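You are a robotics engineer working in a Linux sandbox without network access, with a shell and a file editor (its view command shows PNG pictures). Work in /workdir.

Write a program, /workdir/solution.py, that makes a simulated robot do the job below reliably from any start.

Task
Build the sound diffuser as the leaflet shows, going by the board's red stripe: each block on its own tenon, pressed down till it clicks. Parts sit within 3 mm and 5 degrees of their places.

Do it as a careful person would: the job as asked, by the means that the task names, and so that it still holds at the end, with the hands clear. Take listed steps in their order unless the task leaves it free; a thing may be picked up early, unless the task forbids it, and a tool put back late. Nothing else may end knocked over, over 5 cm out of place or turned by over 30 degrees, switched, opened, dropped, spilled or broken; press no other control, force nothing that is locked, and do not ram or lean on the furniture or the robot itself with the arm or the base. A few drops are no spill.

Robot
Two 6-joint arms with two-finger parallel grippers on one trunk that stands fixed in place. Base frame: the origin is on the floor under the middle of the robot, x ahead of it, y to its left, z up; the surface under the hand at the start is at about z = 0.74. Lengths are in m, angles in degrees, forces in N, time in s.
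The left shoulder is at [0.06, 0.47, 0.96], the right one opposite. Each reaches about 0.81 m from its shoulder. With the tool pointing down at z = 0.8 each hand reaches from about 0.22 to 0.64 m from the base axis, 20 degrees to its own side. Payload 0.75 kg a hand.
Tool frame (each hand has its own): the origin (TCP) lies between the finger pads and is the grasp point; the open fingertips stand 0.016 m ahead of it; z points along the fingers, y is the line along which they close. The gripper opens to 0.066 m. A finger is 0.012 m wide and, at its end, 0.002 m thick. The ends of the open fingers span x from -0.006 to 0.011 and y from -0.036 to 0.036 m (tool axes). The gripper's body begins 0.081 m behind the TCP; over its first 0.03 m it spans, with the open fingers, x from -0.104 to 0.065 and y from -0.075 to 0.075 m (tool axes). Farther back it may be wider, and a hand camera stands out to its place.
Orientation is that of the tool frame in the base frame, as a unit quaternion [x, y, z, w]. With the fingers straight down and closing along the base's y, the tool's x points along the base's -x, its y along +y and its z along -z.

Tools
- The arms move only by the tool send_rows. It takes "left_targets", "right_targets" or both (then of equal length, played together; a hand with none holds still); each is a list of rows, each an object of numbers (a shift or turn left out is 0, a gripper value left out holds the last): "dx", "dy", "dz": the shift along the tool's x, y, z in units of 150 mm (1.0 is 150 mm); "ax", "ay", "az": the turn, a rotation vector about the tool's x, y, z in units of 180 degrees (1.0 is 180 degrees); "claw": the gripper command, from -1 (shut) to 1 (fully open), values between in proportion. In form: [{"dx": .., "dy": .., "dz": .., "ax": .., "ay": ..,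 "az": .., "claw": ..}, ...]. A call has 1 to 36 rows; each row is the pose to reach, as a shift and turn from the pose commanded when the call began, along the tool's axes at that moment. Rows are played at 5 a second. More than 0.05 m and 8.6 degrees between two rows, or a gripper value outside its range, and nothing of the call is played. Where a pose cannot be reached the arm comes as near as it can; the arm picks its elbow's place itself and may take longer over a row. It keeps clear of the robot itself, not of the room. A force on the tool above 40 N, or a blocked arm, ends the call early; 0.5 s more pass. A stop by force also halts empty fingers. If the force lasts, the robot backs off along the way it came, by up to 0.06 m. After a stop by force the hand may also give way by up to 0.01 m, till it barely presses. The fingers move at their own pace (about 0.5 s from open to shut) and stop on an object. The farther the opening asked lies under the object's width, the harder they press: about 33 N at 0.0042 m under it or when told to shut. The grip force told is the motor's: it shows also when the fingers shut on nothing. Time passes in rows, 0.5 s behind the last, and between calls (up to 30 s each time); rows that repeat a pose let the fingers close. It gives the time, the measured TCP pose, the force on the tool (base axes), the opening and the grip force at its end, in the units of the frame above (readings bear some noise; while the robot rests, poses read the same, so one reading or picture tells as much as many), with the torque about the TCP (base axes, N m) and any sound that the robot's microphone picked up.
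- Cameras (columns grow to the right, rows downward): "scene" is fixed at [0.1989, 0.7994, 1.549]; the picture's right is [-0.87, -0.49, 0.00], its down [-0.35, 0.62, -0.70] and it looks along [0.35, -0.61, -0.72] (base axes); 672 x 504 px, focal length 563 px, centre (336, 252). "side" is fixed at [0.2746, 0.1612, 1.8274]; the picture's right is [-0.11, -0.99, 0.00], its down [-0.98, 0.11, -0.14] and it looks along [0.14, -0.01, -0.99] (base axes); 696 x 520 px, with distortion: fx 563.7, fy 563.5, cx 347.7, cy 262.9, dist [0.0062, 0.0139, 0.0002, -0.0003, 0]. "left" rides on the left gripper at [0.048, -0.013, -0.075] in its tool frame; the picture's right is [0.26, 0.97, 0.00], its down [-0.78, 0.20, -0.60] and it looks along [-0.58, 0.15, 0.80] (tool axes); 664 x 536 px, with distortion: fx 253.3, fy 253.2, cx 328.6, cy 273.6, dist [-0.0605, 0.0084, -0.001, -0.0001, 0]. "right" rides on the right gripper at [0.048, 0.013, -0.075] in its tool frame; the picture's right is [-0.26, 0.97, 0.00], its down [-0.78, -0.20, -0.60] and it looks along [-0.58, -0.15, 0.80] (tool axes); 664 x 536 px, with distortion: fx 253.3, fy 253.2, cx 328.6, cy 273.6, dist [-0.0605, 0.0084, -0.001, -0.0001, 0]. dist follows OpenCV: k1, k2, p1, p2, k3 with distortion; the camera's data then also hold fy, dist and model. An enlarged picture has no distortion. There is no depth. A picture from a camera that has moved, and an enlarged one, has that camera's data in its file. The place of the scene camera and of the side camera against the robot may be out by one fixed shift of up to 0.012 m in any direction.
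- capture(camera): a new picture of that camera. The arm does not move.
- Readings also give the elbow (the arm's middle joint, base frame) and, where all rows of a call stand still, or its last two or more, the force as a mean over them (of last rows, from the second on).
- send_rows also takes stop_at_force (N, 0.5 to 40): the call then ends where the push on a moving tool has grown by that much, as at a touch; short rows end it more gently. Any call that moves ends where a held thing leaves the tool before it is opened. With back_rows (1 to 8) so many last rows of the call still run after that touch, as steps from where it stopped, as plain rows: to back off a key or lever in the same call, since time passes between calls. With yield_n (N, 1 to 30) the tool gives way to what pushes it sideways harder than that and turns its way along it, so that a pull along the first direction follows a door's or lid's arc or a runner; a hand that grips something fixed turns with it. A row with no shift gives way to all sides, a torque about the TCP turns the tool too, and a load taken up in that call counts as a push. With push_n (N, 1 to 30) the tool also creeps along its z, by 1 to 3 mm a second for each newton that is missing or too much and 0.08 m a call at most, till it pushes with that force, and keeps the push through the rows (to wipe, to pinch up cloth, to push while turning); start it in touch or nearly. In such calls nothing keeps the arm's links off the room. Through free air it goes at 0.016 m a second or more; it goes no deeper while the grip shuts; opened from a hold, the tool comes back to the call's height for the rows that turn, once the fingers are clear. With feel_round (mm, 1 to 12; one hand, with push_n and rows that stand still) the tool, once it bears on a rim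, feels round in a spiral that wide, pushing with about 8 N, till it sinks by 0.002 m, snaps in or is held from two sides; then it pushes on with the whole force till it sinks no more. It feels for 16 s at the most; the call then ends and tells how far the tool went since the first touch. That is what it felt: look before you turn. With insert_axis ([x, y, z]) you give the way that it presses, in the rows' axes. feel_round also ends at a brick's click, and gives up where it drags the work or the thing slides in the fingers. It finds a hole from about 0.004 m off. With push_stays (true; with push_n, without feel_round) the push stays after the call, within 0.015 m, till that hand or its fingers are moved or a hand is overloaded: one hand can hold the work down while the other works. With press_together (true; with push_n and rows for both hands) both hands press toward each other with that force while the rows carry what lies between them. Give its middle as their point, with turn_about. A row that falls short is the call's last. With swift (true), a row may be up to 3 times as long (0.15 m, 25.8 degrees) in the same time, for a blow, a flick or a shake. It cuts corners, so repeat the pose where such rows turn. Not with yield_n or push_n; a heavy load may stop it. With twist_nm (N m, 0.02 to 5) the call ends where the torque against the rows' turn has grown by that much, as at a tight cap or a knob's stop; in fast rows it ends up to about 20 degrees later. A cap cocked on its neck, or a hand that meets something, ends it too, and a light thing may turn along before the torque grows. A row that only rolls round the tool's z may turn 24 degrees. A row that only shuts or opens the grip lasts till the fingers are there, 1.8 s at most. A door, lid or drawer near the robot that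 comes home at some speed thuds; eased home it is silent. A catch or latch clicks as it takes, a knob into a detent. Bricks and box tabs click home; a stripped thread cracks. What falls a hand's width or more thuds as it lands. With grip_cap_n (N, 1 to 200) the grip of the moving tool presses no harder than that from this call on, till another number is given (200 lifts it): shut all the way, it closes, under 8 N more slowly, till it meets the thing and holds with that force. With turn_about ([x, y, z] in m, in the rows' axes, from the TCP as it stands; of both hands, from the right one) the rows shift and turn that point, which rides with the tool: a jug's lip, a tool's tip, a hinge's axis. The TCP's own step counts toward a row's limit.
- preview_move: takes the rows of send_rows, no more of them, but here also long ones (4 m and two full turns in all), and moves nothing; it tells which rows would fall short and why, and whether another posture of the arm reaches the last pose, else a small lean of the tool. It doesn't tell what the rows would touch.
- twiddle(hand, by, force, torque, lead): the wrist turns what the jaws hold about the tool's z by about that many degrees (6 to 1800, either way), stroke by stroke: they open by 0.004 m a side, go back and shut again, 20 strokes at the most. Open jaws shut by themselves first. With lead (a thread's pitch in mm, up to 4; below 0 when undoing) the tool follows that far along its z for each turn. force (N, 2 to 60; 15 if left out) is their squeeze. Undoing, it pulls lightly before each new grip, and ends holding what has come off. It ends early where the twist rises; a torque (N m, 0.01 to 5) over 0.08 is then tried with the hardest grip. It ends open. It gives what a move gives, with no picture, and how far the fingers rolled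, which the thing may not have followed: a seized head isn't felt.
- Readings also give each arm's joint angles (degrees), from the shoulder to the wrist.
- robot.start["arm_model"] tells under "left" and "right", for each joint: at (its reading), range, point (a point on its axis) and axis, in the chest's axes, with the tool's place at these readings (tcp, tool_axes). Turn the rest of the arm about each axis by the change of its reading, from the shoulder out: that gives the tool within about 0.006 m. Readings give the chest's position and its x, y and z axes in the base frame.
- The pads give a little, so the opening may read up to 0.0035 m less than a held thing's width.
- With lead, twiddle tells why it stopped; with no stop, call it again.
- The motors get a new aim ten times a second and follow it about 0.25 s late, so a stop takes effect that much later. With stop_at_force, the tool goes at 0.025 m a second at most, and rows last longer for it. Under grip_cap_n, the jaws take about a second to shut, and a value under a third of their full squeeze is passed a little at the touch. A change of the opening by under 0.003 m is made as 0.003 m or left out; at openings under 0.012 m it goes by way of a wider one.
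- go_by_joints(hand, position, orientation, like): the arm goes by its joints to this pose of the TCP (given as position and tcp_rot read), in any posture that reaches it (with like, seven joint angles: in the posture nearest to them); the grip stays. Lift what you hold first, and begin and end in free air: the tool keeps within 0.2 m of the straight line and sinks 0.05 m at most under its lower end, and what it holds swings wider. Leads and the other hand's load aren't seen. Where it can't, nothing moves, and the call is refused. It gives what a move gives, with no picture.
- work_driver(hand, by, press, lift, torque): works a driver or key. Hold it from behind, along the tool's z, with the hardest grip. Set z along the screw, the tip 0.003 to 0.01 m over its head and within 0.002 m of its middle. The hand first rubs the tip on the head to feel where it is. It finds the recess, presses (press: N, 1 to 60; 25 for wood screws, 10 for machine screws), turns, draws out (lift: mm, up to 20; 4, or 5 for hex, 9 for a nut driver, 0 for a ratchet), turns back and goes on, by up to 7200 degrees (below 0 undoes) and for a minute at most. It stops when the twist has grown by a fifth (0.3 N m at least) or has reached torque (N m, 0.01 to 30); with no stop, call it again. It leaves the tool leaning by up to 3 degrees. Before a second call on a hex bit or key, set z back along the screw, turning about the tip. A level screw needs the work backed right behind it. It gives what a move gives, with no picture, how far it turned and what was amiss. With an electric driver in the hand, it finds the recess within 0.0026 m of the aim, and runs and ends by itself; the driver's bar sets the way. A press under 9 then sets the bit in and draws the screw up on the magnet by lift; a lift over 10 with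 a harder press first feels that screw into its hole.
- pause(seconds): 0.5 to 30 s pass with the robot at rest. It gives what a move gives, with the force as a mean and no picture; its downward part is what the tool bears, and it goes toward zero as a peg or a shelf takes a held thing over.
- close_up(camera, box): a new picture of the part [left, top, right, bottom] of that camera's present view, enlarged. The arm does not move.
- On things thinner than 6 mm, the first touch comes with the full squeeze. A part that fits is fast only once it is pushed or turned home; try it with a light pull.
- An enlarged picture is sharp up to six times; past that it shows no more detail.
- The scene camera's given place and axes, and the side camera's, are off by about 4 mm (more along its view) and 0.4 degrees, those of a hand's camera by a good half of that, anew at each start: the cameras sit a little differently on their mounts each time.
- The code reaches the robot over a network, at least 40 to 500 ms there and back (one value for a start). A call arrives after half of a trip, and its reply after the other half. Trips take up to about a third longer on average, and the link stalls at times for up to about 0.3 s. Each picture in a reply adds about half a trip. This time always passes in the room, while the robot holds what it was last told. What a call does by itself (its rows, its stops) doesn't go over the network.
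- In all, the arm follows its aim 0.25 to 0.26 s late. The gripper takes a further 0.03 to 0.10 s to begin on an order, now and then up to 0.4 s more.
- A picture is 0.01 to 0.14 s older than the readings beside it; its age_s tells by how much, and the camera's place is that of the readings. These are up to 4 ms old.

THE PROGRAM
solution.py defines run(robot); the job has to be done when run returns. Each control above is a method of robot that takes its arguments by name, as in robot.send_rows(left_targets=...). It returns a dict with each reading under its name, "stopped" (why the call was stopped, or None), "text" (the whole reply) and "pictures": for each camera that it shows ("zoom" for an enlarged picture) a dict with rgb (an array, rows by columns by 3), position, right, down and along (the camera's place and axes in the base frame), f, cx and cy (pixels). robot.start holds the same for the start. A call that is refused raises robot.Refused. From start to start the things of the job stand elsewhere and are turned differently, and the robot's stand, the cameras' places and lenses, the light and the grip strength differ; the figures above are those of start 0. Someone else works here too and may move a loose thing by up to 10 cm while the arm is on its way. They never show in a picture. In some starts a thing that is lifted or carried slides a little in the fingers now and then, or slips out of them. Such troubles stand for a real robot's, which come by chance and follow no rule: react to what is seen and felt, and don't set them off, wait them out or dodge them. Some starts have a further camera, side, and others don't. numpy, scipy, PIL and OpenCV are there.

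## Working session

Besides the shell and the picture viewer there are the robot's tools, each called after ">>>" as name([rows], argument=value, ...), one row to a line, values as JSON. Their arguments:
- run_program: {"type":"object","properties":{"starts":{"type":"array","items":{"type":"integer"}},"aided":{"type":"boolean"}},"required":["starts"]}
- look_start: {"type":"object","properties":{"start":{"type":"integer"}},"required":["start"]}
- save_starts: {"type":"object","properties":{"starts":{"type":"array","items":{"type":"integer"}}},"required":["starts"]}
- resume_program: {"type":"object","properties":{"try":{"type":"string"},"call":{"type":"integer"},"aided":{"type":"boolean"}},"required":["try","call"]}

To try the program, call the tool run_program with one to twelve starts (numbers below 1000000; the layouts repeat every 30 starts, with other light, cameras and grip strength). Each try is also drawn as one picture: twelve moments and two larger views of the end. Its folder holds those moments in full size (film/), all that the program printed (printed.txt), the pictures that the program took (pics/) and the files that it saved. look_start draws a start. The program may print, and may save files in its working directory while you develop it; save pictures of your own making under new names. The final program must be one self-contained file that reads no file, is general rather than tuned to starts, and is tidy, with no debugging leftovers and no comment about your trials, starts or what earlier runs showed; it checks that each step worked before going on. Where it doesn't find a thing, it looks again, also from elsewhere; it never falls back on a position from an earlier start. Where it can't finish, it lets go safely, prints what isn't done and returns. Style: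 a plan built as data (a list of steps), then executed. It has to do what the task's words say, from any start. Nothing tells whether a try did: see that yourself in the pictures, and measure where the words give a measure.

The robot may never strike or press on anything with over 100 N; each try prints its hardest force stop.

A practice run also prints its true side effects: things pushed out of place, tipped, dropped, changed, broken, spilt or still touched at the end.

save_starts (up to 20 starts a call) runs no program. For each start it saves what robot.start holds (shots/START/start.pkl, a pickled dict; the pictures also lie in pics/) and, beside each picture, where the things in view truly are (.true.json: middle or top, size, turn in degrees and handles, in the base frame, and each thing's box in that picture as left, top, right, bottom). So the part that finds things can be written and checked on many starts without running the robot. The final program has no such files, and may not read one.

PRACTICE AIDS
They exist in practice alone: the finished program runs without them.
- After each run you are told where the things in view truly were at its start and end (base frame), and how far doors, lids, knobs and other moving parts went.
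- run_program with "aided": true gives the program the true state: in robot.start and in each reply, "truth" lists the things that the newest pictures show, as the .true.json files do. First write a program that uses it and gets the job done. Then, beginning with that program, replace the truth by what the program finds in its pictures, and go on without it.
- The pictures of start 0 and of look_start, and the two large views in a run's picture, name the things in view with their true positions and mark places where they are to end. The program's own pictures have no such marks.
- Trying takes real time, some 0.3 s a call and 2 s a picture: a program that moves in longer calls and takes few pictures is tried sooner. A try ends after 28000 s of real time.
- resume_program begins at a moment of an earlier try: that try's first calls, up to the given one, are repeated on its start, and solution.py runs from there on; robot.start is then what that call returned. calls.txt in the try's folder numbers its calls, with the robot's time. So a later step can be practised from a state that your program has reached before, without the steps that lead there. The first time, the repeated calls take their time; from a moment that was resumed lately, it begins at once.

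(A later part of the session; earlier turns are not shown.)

View /workdir/view/m.png

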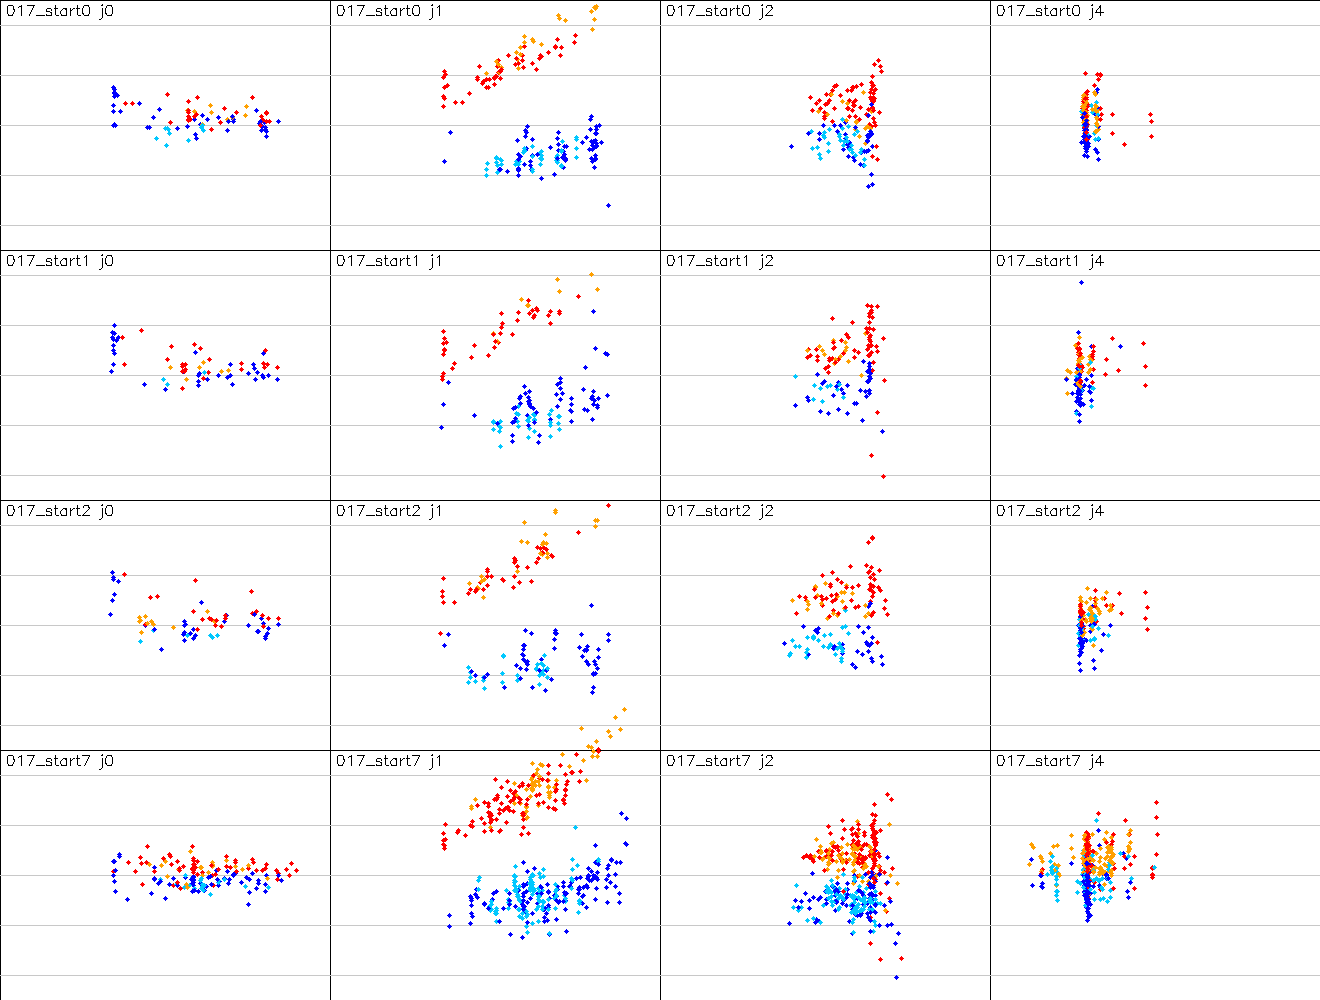

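```bash
cd /workdir && ls -la && wc -l src/* && cat build.sh && cat src/10_geometry.py src/20_arm.py
```

```text
total 280
drwxr-xr-x 10 agent agent  4096 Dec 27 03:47 .
drwxr-xr-x 22 root  root   4096 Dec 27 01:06 ..
drwxr-xr-x  2 agent agent  4096 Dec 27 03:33 __pycache__
-rwxr-xr-x  1 agent agent   199 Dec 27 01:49 build.sh
-rw-r--r--  1 agent agent  6872 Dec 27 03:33 dev.py
-rw-r--r--  1 agent agent  1569 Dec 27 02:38 devview.py
-rw-r--r--  1 agent agent  3039 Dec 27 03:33 exp.py
-rw-r--r--  1 agent agent 81757 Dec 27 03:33 lib.py
-rw-r--r--  1 agent agent   794 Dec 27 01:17 mont.py
-rw-r--r--  1 agent agent  2525 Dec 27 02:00 offline.py
drwxr-xr-x  2 agent agent  4096 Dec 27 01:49 old
drwxr-xr-x  2 agent agent  4096 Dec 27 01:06 pics
-rw-r--r--  1 agent agent  1303 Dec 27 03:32 replay.py
drwxr-xr-x 25 agent agent  4096 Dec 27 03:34 runs
drwxr-xr-x 42 agent agent  4096 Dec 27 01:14 shots
-rw-r--r--  1 agent agent 91668 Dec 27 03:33 solution.py
drwxr-xr-x  2 agent agent  4096 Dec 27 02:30 src
drwxr-xr-x  3 agent agent  4096 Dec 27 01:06 start0
-rw-r--r--  1 agent agent   424 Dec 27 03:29 t1.py
-rw-r--r--  1 agent agent   815 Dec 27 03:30 t2.py
-rw-r--r--  1 agent agent   493 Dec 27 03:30 t3.py
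-rw-r--r--  1 agent agent  1319 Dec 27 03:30 t4.py
-rw-r--r--  1 agent agent   580 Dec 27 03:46 t5.py
-rw-r--r--  1 agent agent  1166 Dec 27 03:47 t6.py
-rw-r--r--  1 agent agent  1624 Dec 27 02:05 t_blocks.py
-rw-r--r--  1 agent agent   319 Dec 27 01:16 truth.py
drwxr-xr-x  2 agent agent  4096 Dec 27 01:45 view
   92 src/10_geometry.py
  187 src/20_arm.py
  171 src/30_things.py
  188 src/40_view.py
   82 src/50_board.py
   60 src/52_leaflet.py
  172 src/55_blocks.py
   79 src/60_ground.py
  166 src/65_planning.py
  147 src/70_bench.py
  383 src/80_job.py
 1727 total
#!/bin/sh
# build.sh [extra files]: sources + dev + extras -> solution.py ; lib.py = sources only
cd /workdir; cat src/*.py > lib.py; cat lib.py "$@" > solution.py; python3 -m py_compile solution.py
import copy
import itertools
from dataclasses import dataclass, field

import cv2
import numpy as np
from scipy.spatial.transform import Rotation

MM = 0.001
DEG = np.pi / 180


class Trouble(Exception):
    """A step did not come off; the message says what was seen or felt."""


# ---------------------------------------------------------------- geometry


def rot(vector):
    return cv2.Rodrigues(np.array(vector, float))[0]


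def rot_y(angle):
    c, s = np.cos(angle), np.sin(angle)
    return np.array([[c, 0, s], [0, 1, 0], [-s, 0, c]])


def rot_z(angle):
    c, s = np.cos(angle), np.sin(angle)
    return np.array([[c, -s, 0], [s, c, 0], [0, 0, 1]])


def rotvec(R):
    return Rotation.from_matrix(R).as_rotvec()


def frame(R=np.eye(3), p=(0, 0, 0)):
    M = np.eye(4)
    M[:3, :3], M[:3, 3] = R, p
    return M


def inv(M):
    return frame(M[:3, :3].T, -M[:3, :3].T @ M[:3, 3])


def apply(M, points):
    return np.asarray(points) @ M[:3, :3].T + M[:3, 3]


def apply_each(poses, points):
    return points @ poses[:, :3, :3].transpose(0, 2, 1) + poses[:, None, :3, 3]


def raised(M, dz):
    return frame(p=(0, 0, dz)) @ M


def nudged(M, twist):
    """M shifted by twist[:3] and turned about its own origin by twist[3:], in its parent's axes."""
    return frame(rot(twist[3:]) @ M[:3, :3], M[:3, 3] + twist[:3])


def gap(A, B):
    """The twist that nudges B onto A."""
    return np.r_[A[:3, 3] - B[:3, 3], rotvec(A[:3, :3] @ B[:3, :3].T)]


def yaw_of(M):
    return np.arctan2(M[1, 0], M[0, 0])


def tilt_of(M):
    return np.arccos(np.clip(M[2, 2], -1, 1))


def wrap(angle, period=2 * np.pi):
    return (angle + period / 2) % period - period / 2


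def norm(v):
    return np.linalg.norm(v, axis=-1)


def bearing(v):
    return np.arctan2(v[..., 1], v[..., 0])


def tool_down(p, yaw):
    """Tool pose at p with the fingers straight down and the camera looking along the heading yaw."""
    return frame(rot_z(yaw) @ rot_y(np.pi), p)


# ---------------------------------------------------------------- the arms

JOINTS = [0, 1, 3, 4, 5, 6]
FULL_OPENING = 66 * MM


class Linkage:
    """Closed-form kinematics of a six-joint arm with a spherical wrist."""

    def __init__(self, start, side):
        model = start["arm_model"][side]
        points = np.array(model["point"]) + start["chest position"]
        tcp = np.add(model["tcp"], start["chest position"])
        self.shoulder, elbow, wrist = points[1], points[3], points[5]
        self.upper, self.fore, self.hand = norm(elbow - self.shoulder), norm(wrist - elbow), norm(tcp - wrist)
        self.bend = np.arccos((elbow - self.shoulder)[2] / self.upper) - model["at"][1] * DEG
        mirror = np.sign(model["axis"][0][2])
        self.signs = np.array([mirror, 1, 1, mirror, 1, mirror])
        self.low, self.high = np.array(model["range"])[JOINTS].T * DEG + [[3 * DEG], [-3 * DEG]]
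        self.low[2:5], self.high[3] = (self.bend + 10 * DEG, -100 * DEG, 12 * DEG), 100 * DEG

    def pose(self, q):
        base = rot_z(q[0])
        forearm = base @ rot_y(q[1] + q[2])
        R = forearm @ rot_z(q[3]) @ rot_y(q[4]) @ rot_z(q[5])
        upper = base @ rot_y(q[1] + self.bend)
        return frame(R, self.shoulder + self.upper * upper[:, 2] + self.fore * forearm[:, 2] + self.hand * R[:, 2])

    def jacobian(self, q):
        here = self.pose(q)
        return np.array([gap(self.pose(q + 1e-5 * unit), here) for unit in np.eye(6)]).T / 1e-5

    def joints(self, M):
        """The joint angles for a pose, or for each in a stack of poses."""
        d = M[..., :3, 3] - self.hand * M[..., :3, 2] - self.shoulder
        cosine = (norm(d) ** 2 - self.upper**2 - self.fore**2) / (2 * self.upper * self.fore)
        elbow = np.arccos(np.clip(cosine, -1, 1))
        inner = np.arctan2(self.fore * np.sin(elbow), self.upper + self.fore * np.cos(elbow))
        base, upper = bearing(d), np.arctan2(norm(d[..., :2]), d[..., 2]) - inner
        x, y, z = np.moveaxis(M[..., :3, :3], (-2, -1), (0, 1))
        x, y = np.cos(base) * x + np.sin(base) * y, np.cos(base) * y - np.sin(base) * x
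        x, z = np.cos(upper + elbow) * x - np.sin(upper + elbow) * z, np.cos(upper + elbow) * z + np.sin(upper + elbow) * x
        wrist = np.arctan2(y[2], x[2]), np.arccos(np.clip(z[2], -1, 1)), np.arctan2(z[1], -z[0])
        return np.stack([base, upper - self.bend, elbow + self.bend, *wrist], -1)

    def effort(self, M):
        """How awkward a pose is: infinite out of reach, and higher near the joints' limits."""
        q = self.joints(M)
        spare = np.minimum(q - self.low, self.high - q) / (np.array([10, 10, 40, 40, 20, 30]) * DEG)
        strain = 5 * np.maximum(1 - spare, 0) ** 2 + (q / (np.array([720, 720, 720, 120, 720, 240]) * DEG)) ** 2
        return np.where(spare.min(-1) > 0.1, strain.sum(-1), np.inf)


class Slack:
    """How far each joint stays from its aim: a sag, and friction against the way it last went."""

    def __init__(self):
        self.sag = np.array([0, 0.4, -0.15, 0, 0.15, 0]) * DEG
        self.friction = np.array([0.16, 1.05, 0.42, 0.17, 0.2, 0.22]) * DEG
        self.doubt = np.array([np.diag([(0.3 * DEG) ** 2, (0.25 * f) ** 2]) for f in self.friction])

    def aim(self, q, way):
        return q - self.sag + self.friction * way

    def learn(self, aim, q, way, travel):
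        """One Kalman step a joint; way is 0 for a joint that stood still."""
        for j, lag in enumerate(q - aim):
            self.doubt[j] += np.diag([0.5 * DEG, 0.2 * self.friction[j]]) ** 2 * (0.002 + travel**2)
            held_back = abs(lag - self.sag[j]) > self.friction[j]
            side = way[j] or (np.sign(self.sag[j] - lag) if held_back else 0)
            if side:
                h = np.array([1, -side])
                gain = self.doubt[j] @ h / (h @ self.doubt[j] @ h + (0.12 * DEG) ** 2)
                step = gain * (lag - self.sag[j] + side * self.friction[j])
                self.sag[j] += step[0]
                self.friction[j] = np.clip(self.friction[j] + step[1], 0.05 * DEG, 2.5 * DEG)
                self.doubt[j] -= np.outer(gain, h @ self.doubt[j])


def camera_pose(picture):
    axes = np.stack([picture["right"], picture["down"], picture["along"]], 1)
    return frame(Rotation.from_matrix(axes).as_matrix(), picture["position"])


class Arm:
    """One arm. Poses given to it and by it are true poses: readings corrected by the joint offsets."""

    def __init__(self, robot, side):
        self.robot, self.side = robot, side
        self.links, self.slack = Linkage(robot.start, side), Slack()
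        self.offsets = np.zeros(6)
        self.take(robot.start)
        self.commanded = self.links.pose(self.q)
        self.mount_as_told = inv(self.commanded) @ camera_pose(robot.start["pictures"][side])
        self.mount = self.mount_as_told
        self.opening = FULL_OPENING
        self.held = None  # the block in the fingers, its pose in tool axes
        self.clicks = 0

    def take(self, reply):
        self.q = np.array(reply[self.side + "_joint angles"])[JOINTS] * self.links.signs * DEG
        self.sharpen(frame(Rotation.from_quat(reply[self.side + "_tcp_rot"]).as_matrix(), reply[self.side + "_position"]))
        self.width = reply[self.side + "_grip_width"]
        self.force = np.array(reply[self.side + "_ft_force"])

    def sharpen(self, told, doubt=0.035 * DEG):
        """Improves the joint readings, which are off by about doubt, from a told pose of the tool."""
        weight = doubt / np.repeat([0.12 * MM, 0.055 * DEG], 3)
        J = self.links.jacobian(self.q) * weight[:, None]
        self.q = self.q + np.linalg.solve(J.T @ J + np.eye(6), J.T @ (gap(told, self.links.pose(self.q)) * weight))

    @property
    def pose(self):
        return self.links.pose(self.q + self.offsets)

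    def route(self, goals, stride):
        """Joint readings, one set a row, along straight lines through the goals."""
        rows, start = [], self.pose
        for goal in goals:
            a, b = self.links.joints(start), self.links.joints(goal)
            turn = abs(b - a) @ [1, 0, 0, 1, 0, 1] + abs((b - a) @ [0, 1, 1, 0, 1, 0])
            fine = int(turn / (2 * DEG)) + 2
            Rs = [self.links.pose(a + (b - a) * t)[:3, :3] for t in np.linspace(0, 1, fine)]
            swing = sum(norm(rotvec(R.T @ S)) for R, S in zip(Rs, Rs[1:]))
            count = int(max(norm(goal[:3, 3] - start[:3, 3]) / stride, swing / (7 * DEG))) + 1
            for t in np.arange(1, count + 1) / count:
                R = self.links.pose(a + (b - a) * t)[:3, :3]
                rows.append(self.links.joints(frame(R, start[:3, 3] * (1 - t) + goal[:3, 3] * t)) - self.offsets)
            start = goal
        return np.array(rows)

    def play(self, poses):
        """Sends commanded poses, adding rows where two lie too far apart."""
        rows, last = [], self.commanded
        for M in poses:
            step = gap(M, last)
            count = int(max(norm(step[:3]) / (49 * MM), norm(step[3:]) / (8.4 * DEG))) + 1
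            rows += [nudged(last, step * (i + 1) / count) for i in range(count)]
            last = M
        claw = 2 * self.opening / FULL_OPENING - 1
        for first in range(0, len(rows), 36):
            targets = []
            for M in rows[first : first + 36]:
                D = inv(self.commanded) @ M
                values = np.r_[D[:3, 3] / 0.15, rotvec(D[:3, :3]) / np.pi, claw]
                targets.append(dict(zip(("dx", "dy", "dz", "ax", "ay", "az", "claw"), values.tolist())))
            reply = self.robot.send_rows(**{self.side + "_targets": targets})
            self.take(reply)
            self.commanded = M
            self.clicks += any(word in str(reply.get("heard")) for word in ("snap", "click"))
            if reply["stopped"]:
                self.commanded = self.links.pose(self.q)
                raise Trouble(reply["stopped"])

    def move(self, *goals, stride=40 * MM, free=True):
        """Goes through the goals, aiming past each joint's friction. free: nothing is in touch."""
        before = self.q
        rows = self.route(goals, stride)
        ways = np.clip(np.diff(np.vstack([before, rows]), axis=0) / (0.06 * DEG), -1, 1)
        aims = self.slack.aim(rows, ways)
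        self.play([self.links.pose(q) for q in (*aims, aims[-1])])
        if free:
            went = self.q - (before if len(rows) == 1 else rows[-2] - ways[-1] * DEG * (abs(ways[-1]) == 1))
            sliding = (abs(went) > 0.1 * DEG) & (abs(self.q - before) > 0.1 * DEG) & (went * ways[-1] > 0)
            self.slack.learn(aims[-1], self.q, np.sign(went) * sliding, norm(self.q[:3] - before[:3]))

    def grip(self, opening):
        self.opening = opening
        self.play([self.commanded])

    def heading(self, point):
        return bearing(point - self.links.shoulder)

    def outlook(self, point, distance, turn=0.0, least_lean=0.0):
        """A pose from which the hand camera sees the point clear of the fingers, or None.

        The tool leans away from the shoulder as far as it must, and is rolled by turn.
        """
        ray = np.array([-np.sin(12 * DEG), 0, np.cos(12 * DEG)])
        for lean in np.arange(least_lean, 61 * DEG, 5 * DEG):
            R = rot_z(self.heading(point)) @ rot_y(np.pi - lean) @ rot_z(-turn)
            M = frame(R, point - R @ (distance * ray + self.mount[:3, 3]))
            if self.links.effort(M) < 4:
                return M
        return None
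```

```bash
cd /workdir && cat src/30_things.py src/40_view.py src/60_ground.py src/65_planning.py
```

```text
# ---------------------------------------------------------------- the things

TABLE = 740 * MM
TRAY_FLOOR = TABLE + 4 * MM
TRAY_RIM = TABLE + 16 * MM
BOARD_TOP = TABLE + 22 * MM
WORKSPACE = np.array([[0.19, -0.45], [0.74, 0.74]])

SIDE = 35 * MM
PITCH = 37 * MM
TENON_SIDE, TENON_HEIGHT = 16 * MM, 11 * MM
HEIGHTS = {"cream": 24 * MM, "teal": 48 * MM, "orange": 72 * MM, "black": 96 * MM}  # in the leaflet's order
CELLS = list(itertools.product(range(5), range(5)))  # (row, column); the stripe runs along row 4
CORNERS = np.array(list(itertools.product((-1, 1), repeat=3)))


@dataclass(eq=False)
class Box:
    pose: np.ndarray  # of its middle
    half: np.ndarray

    def corners(self):
        return apply(self.pose, CORNERS * self.half)


def standing_box(pose, x, y, z):
    """The box that spans these (low, high) ranges in the given frame."""
    spans = np.array([x, y, z])
    return Box(pose @ frame(p=spans.mean(1)), np.diff(spans)[:, 0] / 2)


def edges_of(rings, rounding=0.0, creases=False, spacing=2 * MM):
    """Points on the edges of a solid made of stacked rectangles (half x, half y, z).

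    A row holds the point, its edge's direction, the two faces' normals, and (rounding, creases, spacing).
    """
    V = np.array([[(-x, -y, z), (x, -y, z), (x, y, z), (-x, y, z)] for x, y, z in rings])
    sides = np.cross(np.roll(V, -1, 1)[:-1] - V[:-1], V[1:] - V[:-1])
    N = np.vstack([[[(0, 0, -1)] * 4], sides / norm(sides)[..., None], [[(0, 0, 1)] * 4]])
    lines = [(V[i, j], V[i, (j + 1) % 4], N[i, j], N[i + 1, j]) for i in range(len(V)) for j in range(4)]
    lines += [(V[i - 1, j], V[i, j], N[i, j], N[i, j - 1]) for i in range(1, len(V)) for j in range(4)]
    rows = []
    for a, b, one, other in lines:
        count = int(norm(b - a) / spacing)
        for t in np.arange(1, count) / max(count, 1):
            rows.append((a + (b - a) * t, (b - a) / norm(b - a), one, other, (rounding, creases, spacing)))
    return np.array(rows)


def block_edges(height, rounding=0.8 * MM):
    x, z = SIDE / 2 - rounding, height / 2 - rounding
    return edges_of([(x, x, -z), (x, x, z)], rounding, True, 2.5 * MM)


def shifted(edges, p):
    return edges + np.vstack([p, np.zeros((4, 3))])


BLOCK_EDGES = {kind: block_edges(height) for kind, height in HEIGHTS.items()}
TENON_EDGES = edges_of(np.array([(8, 8, 0), (8, 8, 8.8), (6.5, 6.5, 11)]) * MM)
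STRIPE_MIDDLE = np.array([0, -104.3, 0]) * MM
STRIPE_EDGES = shifted(edges_of(np.array([(90.5, 4, 0), (90.5, 4, 0.2)]) * MM, spacing=3 * MM), STRIPE_MIDDLE)


@dataclass(eq=False)
class Block:
    """Its pose is that of its middle, with z pointing from the socket end to the plain end."""

    kind: str
    pose: np.ndarray
    ends_known: bool = False
    merit: float = 1.0  # how well the picture that last showed it bore it out

    @property
    def height(self):
        return HEIGHTS[self.kind]

    @property
    def at(self):
        return self.pose[:3, 3]

    @property
    def upright(self):
        return tilt_of(self.pose) < 20 * DEG

    def box(self):
        return Box(self.pose, np.array([SIDE, SIDE, self.height]) / 2)

    def placed(self, pose):
        return Block(self.kind, pose, self.ends_known, self.merit)


@dataclass(eq=False)
class Board:
    """Its pose is that of the middle cell on its top face, with y pointing away from the stripe."""

    pose: np.ndarray
    pattern: dict  # cell: kind of block
    filled: set = field(default_factory=set)

    @staticmethod
    def spot(cell, z=0.0):
        return np.array([(cell[1] - 2) * PITCH, (2 - cell[0]) * PITCH, z])

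    def seat(self, cell):
        """The block of this cell as it stands when it is home."""
        kind = self.pattern[cell]
        return Block(kind, self.pose @ frame(p=self.spot(cell, HEIGHTS[kind] / 2)), True)

    def slab(self):
        return standing_box(self.pose, (-0.1, 0.1), (-0.112, 0.1), (TABLE - BOARD_TOP, 0))

    def part(self, cell):
        if cell in self.filled:
            return self.seat(cell).box()
        span = (-TENON_SIDE / 2, TENON_SIDE / 2)
        return standing_box(self.pose @ frame(p=self.spot(cell)), span, span, (0, TENON_HEIGHT))

    def parts(self):
        return [self.part(cell) for cell in self.pattern]

    def edges(self):
        rows = [STRIPE_EDGES]
        for cell, kind in self.pattern.items():
            if cell in self.filled:
                rows.append(shifted(BLOCK_EDGES[kind], self.spot(cell, HEIGHTS[kind] / 2)))
            else:
                rows.append(shifted(TENON_EDGES, self.spot(cell)))
        return np.vstack(rows)


# A finger as cross-sections in tool axes: z, x from, x to, and y from, y to beyond half the opening.
FINGER = np.array([(16, -1.5, 9.5, 0, 2.5), (-35, -21, 20, 4, 24), (-52, -27, 28, 6, 29), (-76, -22, 22, 6, 29)]) * MM


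def finger_corners(opening, sign):
    return np.array([(x, sign * (opening / 2 + y), z) for z, *s in FINGER for x in s[:2] for y in s[2:]])


def loft(sections, spacing):
    """Points over the solid whose cross-sections are (z, x from, x to, y from, y to)."""
    points = []
    for one, other in zip(sections, sections[1:]):
        for z, x0, x1, y0, y1 in np.linspace(one, other, int(abs(other[0] - one[0]) / spacing) + 2):
            xs, ys = (np.linspace(a, b, int((b - a) / spacing) + 2) for a, b in ((x0, x1), (y0, y1)))
            points += itertools.product(xs, ys, [z])
    return np.array(points)


FINGER_POINTS = loft(FINGER, 8 * MM)
PALM = [(-76, -35, 30, -75, 75), (-111, -35, 30, -75, 75)]
CAMERA = [(-70, 30, 68, -30, 30), (-111, 30, 68, -30, 30)]
BRACKET = [(-81, -104, -35, -28, 28), (-140, -104, -35, -28, 28)]
WRIST = [(-111, -35, 35, -40, 40), (-230, -35, 35, -35, 35)]
BODY_POINTS = np.vstack([loft(np.array(part) * MM, 20 * MM) for part in (PALM, CAMERA, BRACKET, WRIST)])


def finger_points(opening):
    finger = FINGER_POINTS + (0, opening / 2, 0)
    return np.vstack([finger, finger * (1, -1, 1)])


def hand_points(opening, held=None):
    """Points over the gripper, and the block that it holds, in tool axes."""
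    points = [finger_points(opening), BODY_POINTS]
    if held:
        x, y, z = held.box().half
        points.append(apply(held.pose, loft(np.array([(-z, -x, x, -y, y), (z, -x, x, -y, y)]), 12 * MM)))
    return np.vstack(points)


# ---------------------------------------------------------------- pictures


def ramp(x, zero, one):
    return np.clip((x - zero) / (one - zero), 0, 1)


def tones(rgb):
    """Log brightness, warmth (red against blue) and greenness of each pixel."""
    mix = np.array([[1 / 3, 1 / 3, 1 / 3], [1, 0, -1], [-0.5, 1, -0.5]])
    return cv2.transform(cv2.log(cv2.GaussianBlur(rgb.astype(np.float32), (0, 0), 0.7) + 12), mix)


COLOURS = {
    "table": lambda light, warm, green: ramp(abs(warm + 0.1 * np.minimum(light, 0)), 0.13, 0.06) * ramp(light, -0.9, -0.7) * ramp(light, 0.4, 0.25),
    "red": lambda light, warm, green: ramp(warm, 0.45, 0.7) * ramp(green, -0.15, -0.3),
    "wood": lambda light, warm, green: ramp(warm, 0.22, 0.38) * ramp(green, -0.06, 0.0),
    "cream": lambda light, warm, green: ramp(warm, 0.16, 0.24) * ramp(warm + 0.1 * light, 0.56, 0.47) * ramp(light, -0.7, -0.4),
    "teal": lambda light, warm, green: ramp(green - 0.2 * warm, 0.04, 0.12),
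    "orange": lambda light, warm, green: ramp(warm - 2 * green, 0.5, 0.7) * ramp(green, -0.3, -0.2),
    "black": lambda light, warm, green: ramp(light + 1.5 * np.maximum(warm - 0.14, 0), -0.05, -0.3) * ramp(green - 0.2 * warm, 0.1, 0.04),
}


def sample(image, pixels, outside=None):
    """The image's values at these pixels, which may come in any shape."""
    flat = pixels.reshape(-1, 2).astype(np.float32)
    rows = np.vstack([flat, np.zeros((-len(flat) % 256 or 256, 2), np.float32)]).reshape(-1, 256, 2)
    border = cv2.BORDER_REPLICATE if outside is None else cv2.BORDER_CONSTANT
    values = cv2.remap(image, rows, None, cv2.INTER_LINEAR, borderMode=border, borderValue=outside or 0)
    return values.reshape(-1, *image.shape[2:])[: len(flat)].reshape(*pixels.shape[:-1], *image.shape[2:])


def hidden(eye, points, boxes, grown=0.0):
    """Which of the points lie behind one of the boxes."""
    out = np.zeros(len(points), bool)
    for box in boxes:
        R, half = box.pose[:3, :3], box.half + grown
        start, rays = (eye - box.pose[:3, 3]) @ R, (points - eye) @ R + 1e-12
        a, b = (-half - start) / rays, (half - start) / rays
        near, far = np.minimum(a, b).T, np.maximum(a, b).T
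        enter = np.maximum(np.maximum(near[0], near[1]), np.maximum(near[2], 0))
        out |= enter < np.minimum(np.minimum(far[0], far[1]), np.minimum(far[2], 1))
    return out


class View:
    """An undistorted picture with its camera's pose, its colours taken relative to the table's."""

    def __init__(self, picture, pose=None, covers=()):
        rgb, self.f = picture["rgb"], picture["f"]
        self.centre = np.array([picture["cx"], picture["cy"]]) - 0.5
        if "dist" in picture:
            K = np.array([[self.f, 0, self.centre[0]], [0, self.f, self.centre[1]], [0, 0, 1]])
            lens = K.copy()
            lens[1, 1] = picture["fy"]
            rgb = cv2.undistort(rgb, lens, np.array(picture["dist"]), None, K)
        self.rgb = rgb
        self.pose = camera_pose(picture) if pose is None else pose
        self.whole = np.pad(np.ones(np.subtract(rgb.shape[:2], 6), np.float32), 3)
        self.clear = self.whole.copy()
        for points in covers:
            self.cover(self.clear, points, 0, 7)
        self.tone = tones(rgb)
        self.tone -= self.table_tone()
        self.likenesses = {}

    @property
    def eye(self):
        return self.pose[:3, 3]

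    def between_fingers(self, mount):
        """The same picture in tool axes, for what the fingers hold and so do not hide."""
        view = copy.copy(self)
        view.pose, view.clear = mount, self.whole
        return view

    def pixels(self, points):
        C = apply(inv(self.pose), points)
        return C[..., :2] / np.maximum(C[..., 2:], 4 * MM) * self.f + self.centre

    def on_level(self, pixels, z):
        rays = np.concatenate([(pixels - self.centre) / self.f, np.ones_like(pixels[..., :1])], -1) @ self.pose[:3, :3].T
        return self.eye + rays * (z - self.eye[2]) / np.minimum(rays[..., 2:], -1e-3)

    def cover(self, image, points, value, rim=0):
        hull = cv2.convexHull(np.round(self.pixels(points) * 4).astype(np.int32))
        cv2.fillConvexPoly(image, hull, value, shift=2)
        if rim:
            cv2.polylines(image, [hull], True, value, rim, shift=2)

    def sees(self, points):
        return sample(self.clear, self.pixels(points), 0) > 0.99

    def table_tone(self):
        """The commonest bright, nearly grey tone where the table should be."""
        pixels = np.argwhere(self.clear[::6, ::6])[:, ::-1] * 6.0
        ground = self.on_level(pixels, TABLE)[:, :2]
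        inside = np.all((ground > WORKSPACE[0]) & (ground < WORKSPACE[1]), axis=1)
        tone = sample(self.tone, pixels[inside] if inside.sum() > 200 else pixels)
        grey = tone[(abs(tone[:, 1] + 0.1) < 0.35) & (tone[:, 0] > 3.9)]
        grey = grey if len(grey) > 20 else tone
        return np.array([np.percentile(grey[:, 0], 65), np.percentile(grey[:, 1], 40), np.median(grey[:, 2])], np.float32)

    def likeness(self, name):
        """From 0 to 1 for each pixel: how well it suits the named colour."""
        if name not in self.likenesses:
            self.likenesses[name] = COLOURS[name](*cv2.split(self.tone)) * self.clear
        return self.likenesses[name]

    def rectified(self, image, plane, step, size):
        """The image as laid on the plane's x and y, size pixels square round its origin."""
        C = (inv(self.pose) @ plane)[:3]
        K = np.array([[self.f, 0, self.centre[0]], [0, self.f, self.centre[1]], [0, 0, 1]])
        H = K @ np.c_[C[:, 0] * step, C[:, 1] * step, C[:, 3] - (C[:, 0] + C[:, 1]) * step * (size // 2)]
        return cv2.warpPerspective(image, H, (size, size), flags=cv2.INTER_LINEAR | cv2.WARP_INVERSE_MAP)


# ---------------------------------------------------------------- fitting models to edges

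EDGE_WEIGHTS = np.array([1.0, 2.0, 2.5], np.float32)


@dataclass
class Fit:
    pose: np.ndarray
    information: np.ndarray  # about a nudge of the pose
    support: float  # the share of the edges in view that were found
    seen: float  # their length in pixels


def edges_in_view(view, edges, pose, own, others):
    """The edge rows that the camera should see, and their points in the model's frame."""
    point, along, one, other, extra = edges.transpose(1, 0, 2)
    sight = apply(inv(pose), view.eye) - point
    sight /= norm(sight)[:, None]
    a, b = (sight * one).sum(1), (sight * other).sum(1)
    outline = a * b < 0
    out = np.where(outline[:, None], np.cross(along, sight), one + other)
    out *= (np.sign((out * (one + other)).sum(1)) / (norm(out) + 1e-9))[:, None]
    point = point + out * extra[:, :1]
    keep = np.flatnonzero(outline | ((np.minimum(a, b) > 0.12) & (extra[:, 1] > 0)))
    keep = keep[view.sees(apply(pose, point[keep]))]
    keep = keep[~hidden(view.eye, apply(pose, point[keep]), others, 1.5 * MM)]
    eye = apply(inv(pose), view.eye)
    lifted = point[keep] + sight[keep] * 4 * MM + out[keep] * 0.5 * MM
    keep = keep[~hidden(eye, lifted, own, -0.3 * MM)]
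    return edges[keep], point[keep]


def fit(view, edges, guess, spread, others=(), own=(), reach=4.0, light=1.0, faint=0.15):
    """Draws a model onto the picture's edges, from the guess, which is off by about spread.

    others are boxes that may hide it, own its own boxes in its frame; reach is the search width in pixels.
    """
    pose, stiffness = guess, np.diag(np.array(spread, float) ** -2)
    widths = [*np.geomspace(reach, 0.8, int(3 + 2 * np.log2(reach))), 0.8]
    for turn, width in enumerate(widths):
        if turn % 3 == 0:
            rows, points = edges_in_view(view, edges, pose, own, others)
            if len(rows) < 8:
                return Fit(guess, np.zeros((6, 6)), 0.0, 0.0)
        P = apply(pose, points)
        pixels = view.pixels(P)
        step = view.pixels(P + rows[:, 1] @ pose[:3, :3].T * rows[:, 4, 2:]) - pixels
        normal = step[:, ::-1] * (1, -1) / (norm(step)[:, None] + 1e-9)
        offsets = np.arange(-int(2.5 * width) - 4, int(2.5 * width) + 5)
        profile = sample(view.tone, pixels[:, None] + offsets[:, None] * normal[:, None])
        edge = norm((profile[:, 2:] - profile[:, :-2]) * EDGE_WEIGHTS * (light, 1, 1))
        before, middle, after = edge[:, :-2], edge[:, 1:-1], edge[:, 2:]
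        peak = (middle >= after) & (middle > before)
        place = np.where(peak, offsets[2:-2] + 0.5 * (before - after) / np.minimum(before - 2 * middle + after, -1e-9), 0)
        vote = peak * middle**2 / (middle**2 + faint**2) * np.exp(-0.5 * (place / width) ** 2)
        total = vote.sum(1)
        miss, length = (vote * place).sum(1) / (total + 1e-9), np.minimum(norm(step), 4)
        weight = total / (total + 0.2) * length / 3 / max(1.0, width / 2) ** 2
        C = apply(inv(view.pose), P)
        slope = np.c_[normal, -(normal * C[:, :2]).sum(1) / C[:, 2]] * view.f / C[:, 2:] @ view.pose[:3, :3].T
        J = np.c_[slope, np.cross(P - pose[:3, 3], slope)]
        information = J.T @ (J * weight[:, None])
        pose = nudged(pose, np.linalg.solve(information + stiffness, J.T @ (weight * miss) + stiffness @ gap(guess, pose)))
    return Fit(pose, information, float(np.minimum(total, 1) @ length / length.sum()), float(length.sum()))


def spread(xy, z, tilt, yaw):
    return np.array([xy * MM, xy * MM, z * MM, tilt * DEG, tilt * DEG, yaw * DEG])


# ---------------------------------------------------------------- what stands in the way

AREA = np.array([[0.0, -0.7], [0.9, 1.0]])
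GRAIN = 2.5 * MM
CLUTTER_TOP = TABLE + 0.1


def disc(radius):
    size = 2 * int(round(radius / GRAIN)) + 1
    return cv2.getStructuringElement(cv2.MORPH_ELLIPSE, (size, size))


def paint(image, box, value):
    corners = (box.corners()[:, :2] - AREA[0]) / GRAIN
    cv2.fillConvexPoly(image, cv2.convexHull(np.round(corners[:, ::-1] * 8).astype(np.int32)), float(value), shift=3)


def looked_up(image, points):
    places = np.clip(np.round((points[..., :2] - AREA[0]) / GRAIN).astype(int), 0, np.subtract(image.shape, 1))
    return image[places[..., 0], places[..., 1]]


class Ground:
    """The table as the pictures so far show it: bare, covered by a tray, or by something unknown."""

    def __init__(self):
        self.grid = level_grid(TABLE, GRAIN, AREA)
        self.inside = np.all((self.grid[..., :2] > WORKSPACE[0]) & (self.grid[..., :2] < WORKSPACE[1]), axis=2)
        self.votes = np.zeros((3, *self.inside.shape), np.float32)  # all, for bare table, for wood
        self.heights = np.full(self.inside.shape, CLUTTER_TOP, np.float32)

    def note(self, view, boxes):
        """Takes in a picture; boxes are the known things, which hide the table behind them."""
        clear = view.clear.copy()
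        for box in boxes:
            view.cover(clear, Box(box.pose, box.half + 4 * MM).corners(), 0, 3)
        pixels, sight = view.pixels(self.grid), view.eye - self.grid
        weight = sample(clear, pixels, 0) * ramp(sight[..., 2] / norm(sight), 0.45, 0.9) * self.inside
        self.votes *= 1 - 0.6 * weight
        self.votes += weight * np.array([weight * 0 + 1, *(sample(view.likeness(name), pixels) for name in ("table", "wood"))])
        self.judge(boxes)

    def judge(self, boxes):
        seen = self.votes[0] > 0.05
        bare, wood = seen & (self.votes[1:] > 0.5 * self.votes[0])
        wood = cv2.morphologyEx(wood.astype(np.uint8), cv2.MORPH_OPEN, disc(3 * MM))
        trays, known = np.zeros_like(wood), np.zeros_like(wood)
        for outline in cv2.findContours(wood, cv2.RETR_EXTERNAL, cv2.CHAIN_APPROX_SIMPLE)[0]:
            if cv2.contourArea(outline) * GRAIN**2 > 0.08**2:
                cv2.fillConvexPoly(trays, cv2.convexHull(outline), 1)
        for box in boxes:
            paint(known, box, 1)
        explained = (trays | cv2.dilate(known, disc(40 * MM))) > 0
        unknown = cv2.morphologyEx((~bare & ~explained).astype(np.uint8), cv2.MORPH_OPEN, disc(22 * MM))
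        clutter = cv2.morphologyEx(unknown & seen, cv2.MORPH_OPEN, disc(22 * MM))
        unknown |= cv2.dilate(clutter, disc(40 * MM)) & ~explained
        floors = cv2.erode(trays, disc(15 * MM))
        self.heights = np.select([unknown > 0, floors > 0, trays > 0], [CLUTTER_TOP, TRAY_FLOOR, TRAY_RIM], TABLE).astype(np.float32)

    def floor_at(self, point):
        return TRAY_FLOOR if TABLE + MM < looked_up(self.heights, point) < TRAY_RIM + MM else TABLE


class Relief:
    """The height of everything on the table, for keeping the hands clear of it."""

    def __init__(self, ground, boxes):
        heights = ground.heights.copy()
        for box in sorted(boxes, key=lambda box: box.corners()[:, 2].max()):
            paint(heights, box, box.corners()[:, 2].max())
        self.widened = {0: np.maximum(heights, ground.heights)}

    def rise(self, points, margin):
        """How far each point must go up to clear everything that is within the margin sideways."""
        if margin not in self.widened:
            self.widened[margin] = cv2.dilate(self.widened[0], disc(margin))
        return looked_up(self.widened[margin], points) - points[..., 2]


# ---------------------------------------------------------------- planning grasps

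PAD = np.array([3, 0, 8]) * MM  # the middle of the finger pads, in tool axes
TIP = np.array([4, 0, 16]) * MM  # the middle of the shut fingertips
QUARTERS = np.array([frame(rot_z(k * np.pi / 2)) for k in range(4)])
FITTING_LEAN = 21 * DEG  # the most that the tool leans while it fits a block


@dataclass
class Grasp:
    arm: Arm
    hold: np.ndarray  # the block's pose in tool axes
    opening: float
    cost: float


def lean_of(M):
    return np.arccos(np.clip(-M[..., 2, 2], -1, 1))


def working_effort(arm, M, headroom=70 * MM):
    """The effort of working at a pose, which the hand comes down to from above."""
    return np.maximum(arm.links.effort(M), 0.5 * arm.links.effort(raised(M, headroom))) + (lean_of(M) / (25 * DEG)) ** 2


def elbow_room(relief, M, width):
    """The opening, and the cost of the room that is left round the fingers, for a thing of this width at the pose."""
    if relief.rise(apply(M, BODY_POINTS), 15 * MM).max() < -6 * MM:
        for play, margin, cost in ((15, 12.5, 0), (11, 10, 0.3), (8, 7.5, 0.8), (6, 5, 2), (5, 2.5, 4), (4, 0, 8)):
            opening = min(width + 2 * play * MM, FULL_OPENING)
            if relief.rise(apply(M, finger_points(opening)), margin * MM).max() < 1.5 * MM:
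                return opening, cost
    return None, np.inf


def holds_on(block, leans):
    """The block's poses in tool axes for grasps from above on two opposite flanks."""
    holds, half = [], block.box().half
    for y in (*np.eye(3)[:2], *-np.eye(3)[:2]):
        x = np.cross(block.pose[2, :3], y)
        if norm(x) < 0.8:
            continue
        R = np.stack([x / norm(x), y, np.cross(x / norm(x), y)], 1)
        top = 1 / np.max(abs(R[:, 2]) / half)
        on_end = abs(R[2, 2]) > 0.7
        anchor = -R[:, 2] * (top - min((7 if on_end else 12) * MM, 2 * top - 19 * MM))
        for along, lean in itertools.product([0] if on_end else [0, half[2] - 12 * MM], leans):
            S = R @ rot_y(-lean)
            holds.append(inv(frame(S, anchor + (0, 0, along) - S @ PAD)))
    return np.array(holds).reshape(-1, 4, 4)


def grasps_on(block, arm, relief, most_lean):
    """The grasps that the arm can reach and has room for, the best first."""
    leans = np.arange(-60, 61, 5) * DEG
    holds = holds_on(block, leans[abs(leans) < most_lean])
    poses = block.pose @ np.linalg.inv(holds)
    grasps = []
    for hold, M, effort in zip(holds, poses, working_effort(arm, poses)):
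        if effort < np.inf:
            opening, cost = elbow_room(relief, M, SIDE)
            if opening:
                grasps.append(Grasp(arm, hold, opening, effort + cost))
    return sorted(grasps, key=lambda grasp: grasp.cost)


def headroom_over(board, cell):
    """How high a block's foot has to be to pass over the cell's tenon and its neighbours."""
    beside = [HEIGHTS[board.pattern[c]] for c in board.filled if np.abs(np.subtract(c, cell)).max() == 1]
    return max([TENON_HEIGHT, *beside])


def plan_fitting(arm, hold, board, cell, relief):
    """(cost, quarter turn, opening to let go with) for setting a block that is held like this on the cell."""
    poses = board.seat(cell).pose @ QUARTERS @ inv(hold)
    offsets = apply(board.pose, [board.spot(c) for c in board.pattern]) - apply(board.pose, board.spot(cell))
    options = [(np.inf, None, None)]
    for M, quarter, effort in zip(poses, QUARTERS, working_effort(arm, poses, headroom_over(board, cell) + 25 * MM)):
        if effort < np.inf:
            behind = offsets @ M[:3, 0]
            landmarks = np.sum((behind > 10 * MM) & (behind < 85 * MM)) + 0.4 * np.sum(abs(behind) < 10 * MM)
            opening, cost = elbow_room(relief, M, SIDE)
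            options.append((effort + 0.3 * cost + 4 / (1 + landmarks), quarter, opening))
    return min(options, key=lambda option: option[0])


def free_spots(relief, margin):
    """Points on the bare table with nothing within the margin."""
    spots = level_grid(TABLE, 20 * MM).reshape(-1, 3)
    return spots[relief.rise(spots, margin) < MM]


def next_grasp_effort(block, poses, arms):
    """For a block put down in each of the poses, the effort of the grasp that would come next."""
    sample_block = block.placed(poses[0])
    if sample_block.upright:
        holds, arms = holds_on(sample_block, np.arange(0, FITTING_LEAN, 5 * DEG)), [arms["left"]]
    else:
        holds, arms = holds_on(sample_block, np.array([-45, 45]) * DEG), arms.values()
        holds = holds[holds[:, 2, 2] < 0]
    tools = poses[:, None] @ np.linalg.inv(holds)
    return np.min([working_effort(arm, tools).min(1) for arm in arms], axis=0)


def put_downs(block, grasps, face, arms, relief):
    """Yields (grasp, pose) for putting the block on the bare table on this face, the best first."""
    grasps = [grasp for grasp in grasps if grasp.hold[2, :3] @ face > np.cos(57 * DEG)][:12]
    if not grasps:
        return
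    across = np.roll(abs(face), 1)
    flat, rise = np.array([across, np.cross(-face, across), -face]), abs(face) @ block.box().half
    size = norm(block.box().half * (1 - abs(face)))
    for margin in (size + 40 * MM, size + 25 * MM, size + 10 * MM):
        spots = free_spots(relief, margin)
        spots = spots[np.argsort(norm(spots - block.at))]
        yaws = np.arange(0, 360, 15) * DEG
        poses = np.array([frame(rot_z(yaw) @ flat, spot + (0, 0, rise)) for spot in spots[:240] for yaw in yaws])
        if len(poses) == 0:
            continue
        onward = next_grasp_effort(block, poses, arms) + 5 * norm(poses[:, :3, 3] - block.at)
        costs = np.array([grasp.cost + working_effort(grasp.arm, poses @ inv(grasp.hold), 40 * MM) + onward for grasp in grasps])
        for index in np.argsort(costs, axis=None)[:600]:
            i, j = np.unravel_index(index, costs.shape)
            if costs[i, j] < np.inf and elbow_room(relief, poses[j] @ inv(grasps[i].hold), SIDE)[1] < 1:
                yield grasps[i], poses[j]


SOCKET_DOWN = [np.array([0.0, 0, -1])]
FLANK_DOWN = [*np.eye(3)[:2], *-np.eye(3)[:2]]


def plan_move(block, arms, relief, grasps=None, faces=SOCKET_DOWN + FLANK_DOWN):
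    """(grasp, pose) that brings the block nearer to standing upright where the left arm can take it, or None."""
    if grasps is None:
        grasps = [grasp for arm in arms.values() for grasp in grasps_on(block, arm, relief, 58 * DEG)]
    grasps = sorted(grasps, key=lambda grasp: grasp.cost)
    for face in sorted(faces, key=lambda face: (face[2], block.pose[2, :3] @ face)):
        if face[2] and not (block.ends_known or block.upright):
            continue
        for grasp, pose in itertools.islice(put_downs(block, grasps, face, arms, relief), 0, 60, 6):
            there = block.placed(pose)
            if there.upright and grasps_on(there, arms["left"], relief, FITTING_LEAN):
                return grasp, pose
            if not there.upright and plan_move(Block(block.kind, pose, True), arms, relief, faces=SOCKET_DOWN):
                return grasp, pose
    return None


def plan_drag(board, arm, relief):
    """The shift along the table that brings all the board's cells within the arm's easy reach."""
    outline = np.array([(-1, -1, -1), (1, -1, -1), (1, 1, -1), (-1, 1, -1)]) * board.slab().half
    outline = apply(board.slab().pose, np.linspace(outline, np.roll(outline, -1, 0), 12).reshape(-1, 3)) + (0, 0, 3 * MM)
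    cells = apply(board.pose, [board.spot(cell) for cell in board.pattern if cell not in board.filled])
    shifts = level_grid(0, 10 * MM, np.array([[-0.3, -0.1], [0.1, 0.2]])).reshape(-1, 3)
    swept = outline + shifts[:, None, None] * np.linspace(0, 1, 13)[:, None, None]
    rubbing = np.clip(relief.rise(swept, 0) / (10 * MM), 0, 3).sum(2)
    crowding = (relief.rise(swept[:, -1], 12.5 * MM) > 0).sum(1)
    reach = norm((cells + shifts[:, None] - arm.links.shoulder)[..., :2]).max(1)
    stretch = np.maximum(reach - EASY_REACH, 0) / (10 * MM)
    costs = stretch**2 + 3 * np.maximum(rubbing - rubbing[:, :1], 0).sum(1) + 4 * crowding + 3 * norm(shifts)
    return shifts[np.argmin(costs)]


EASY_REACH = 0.51
```

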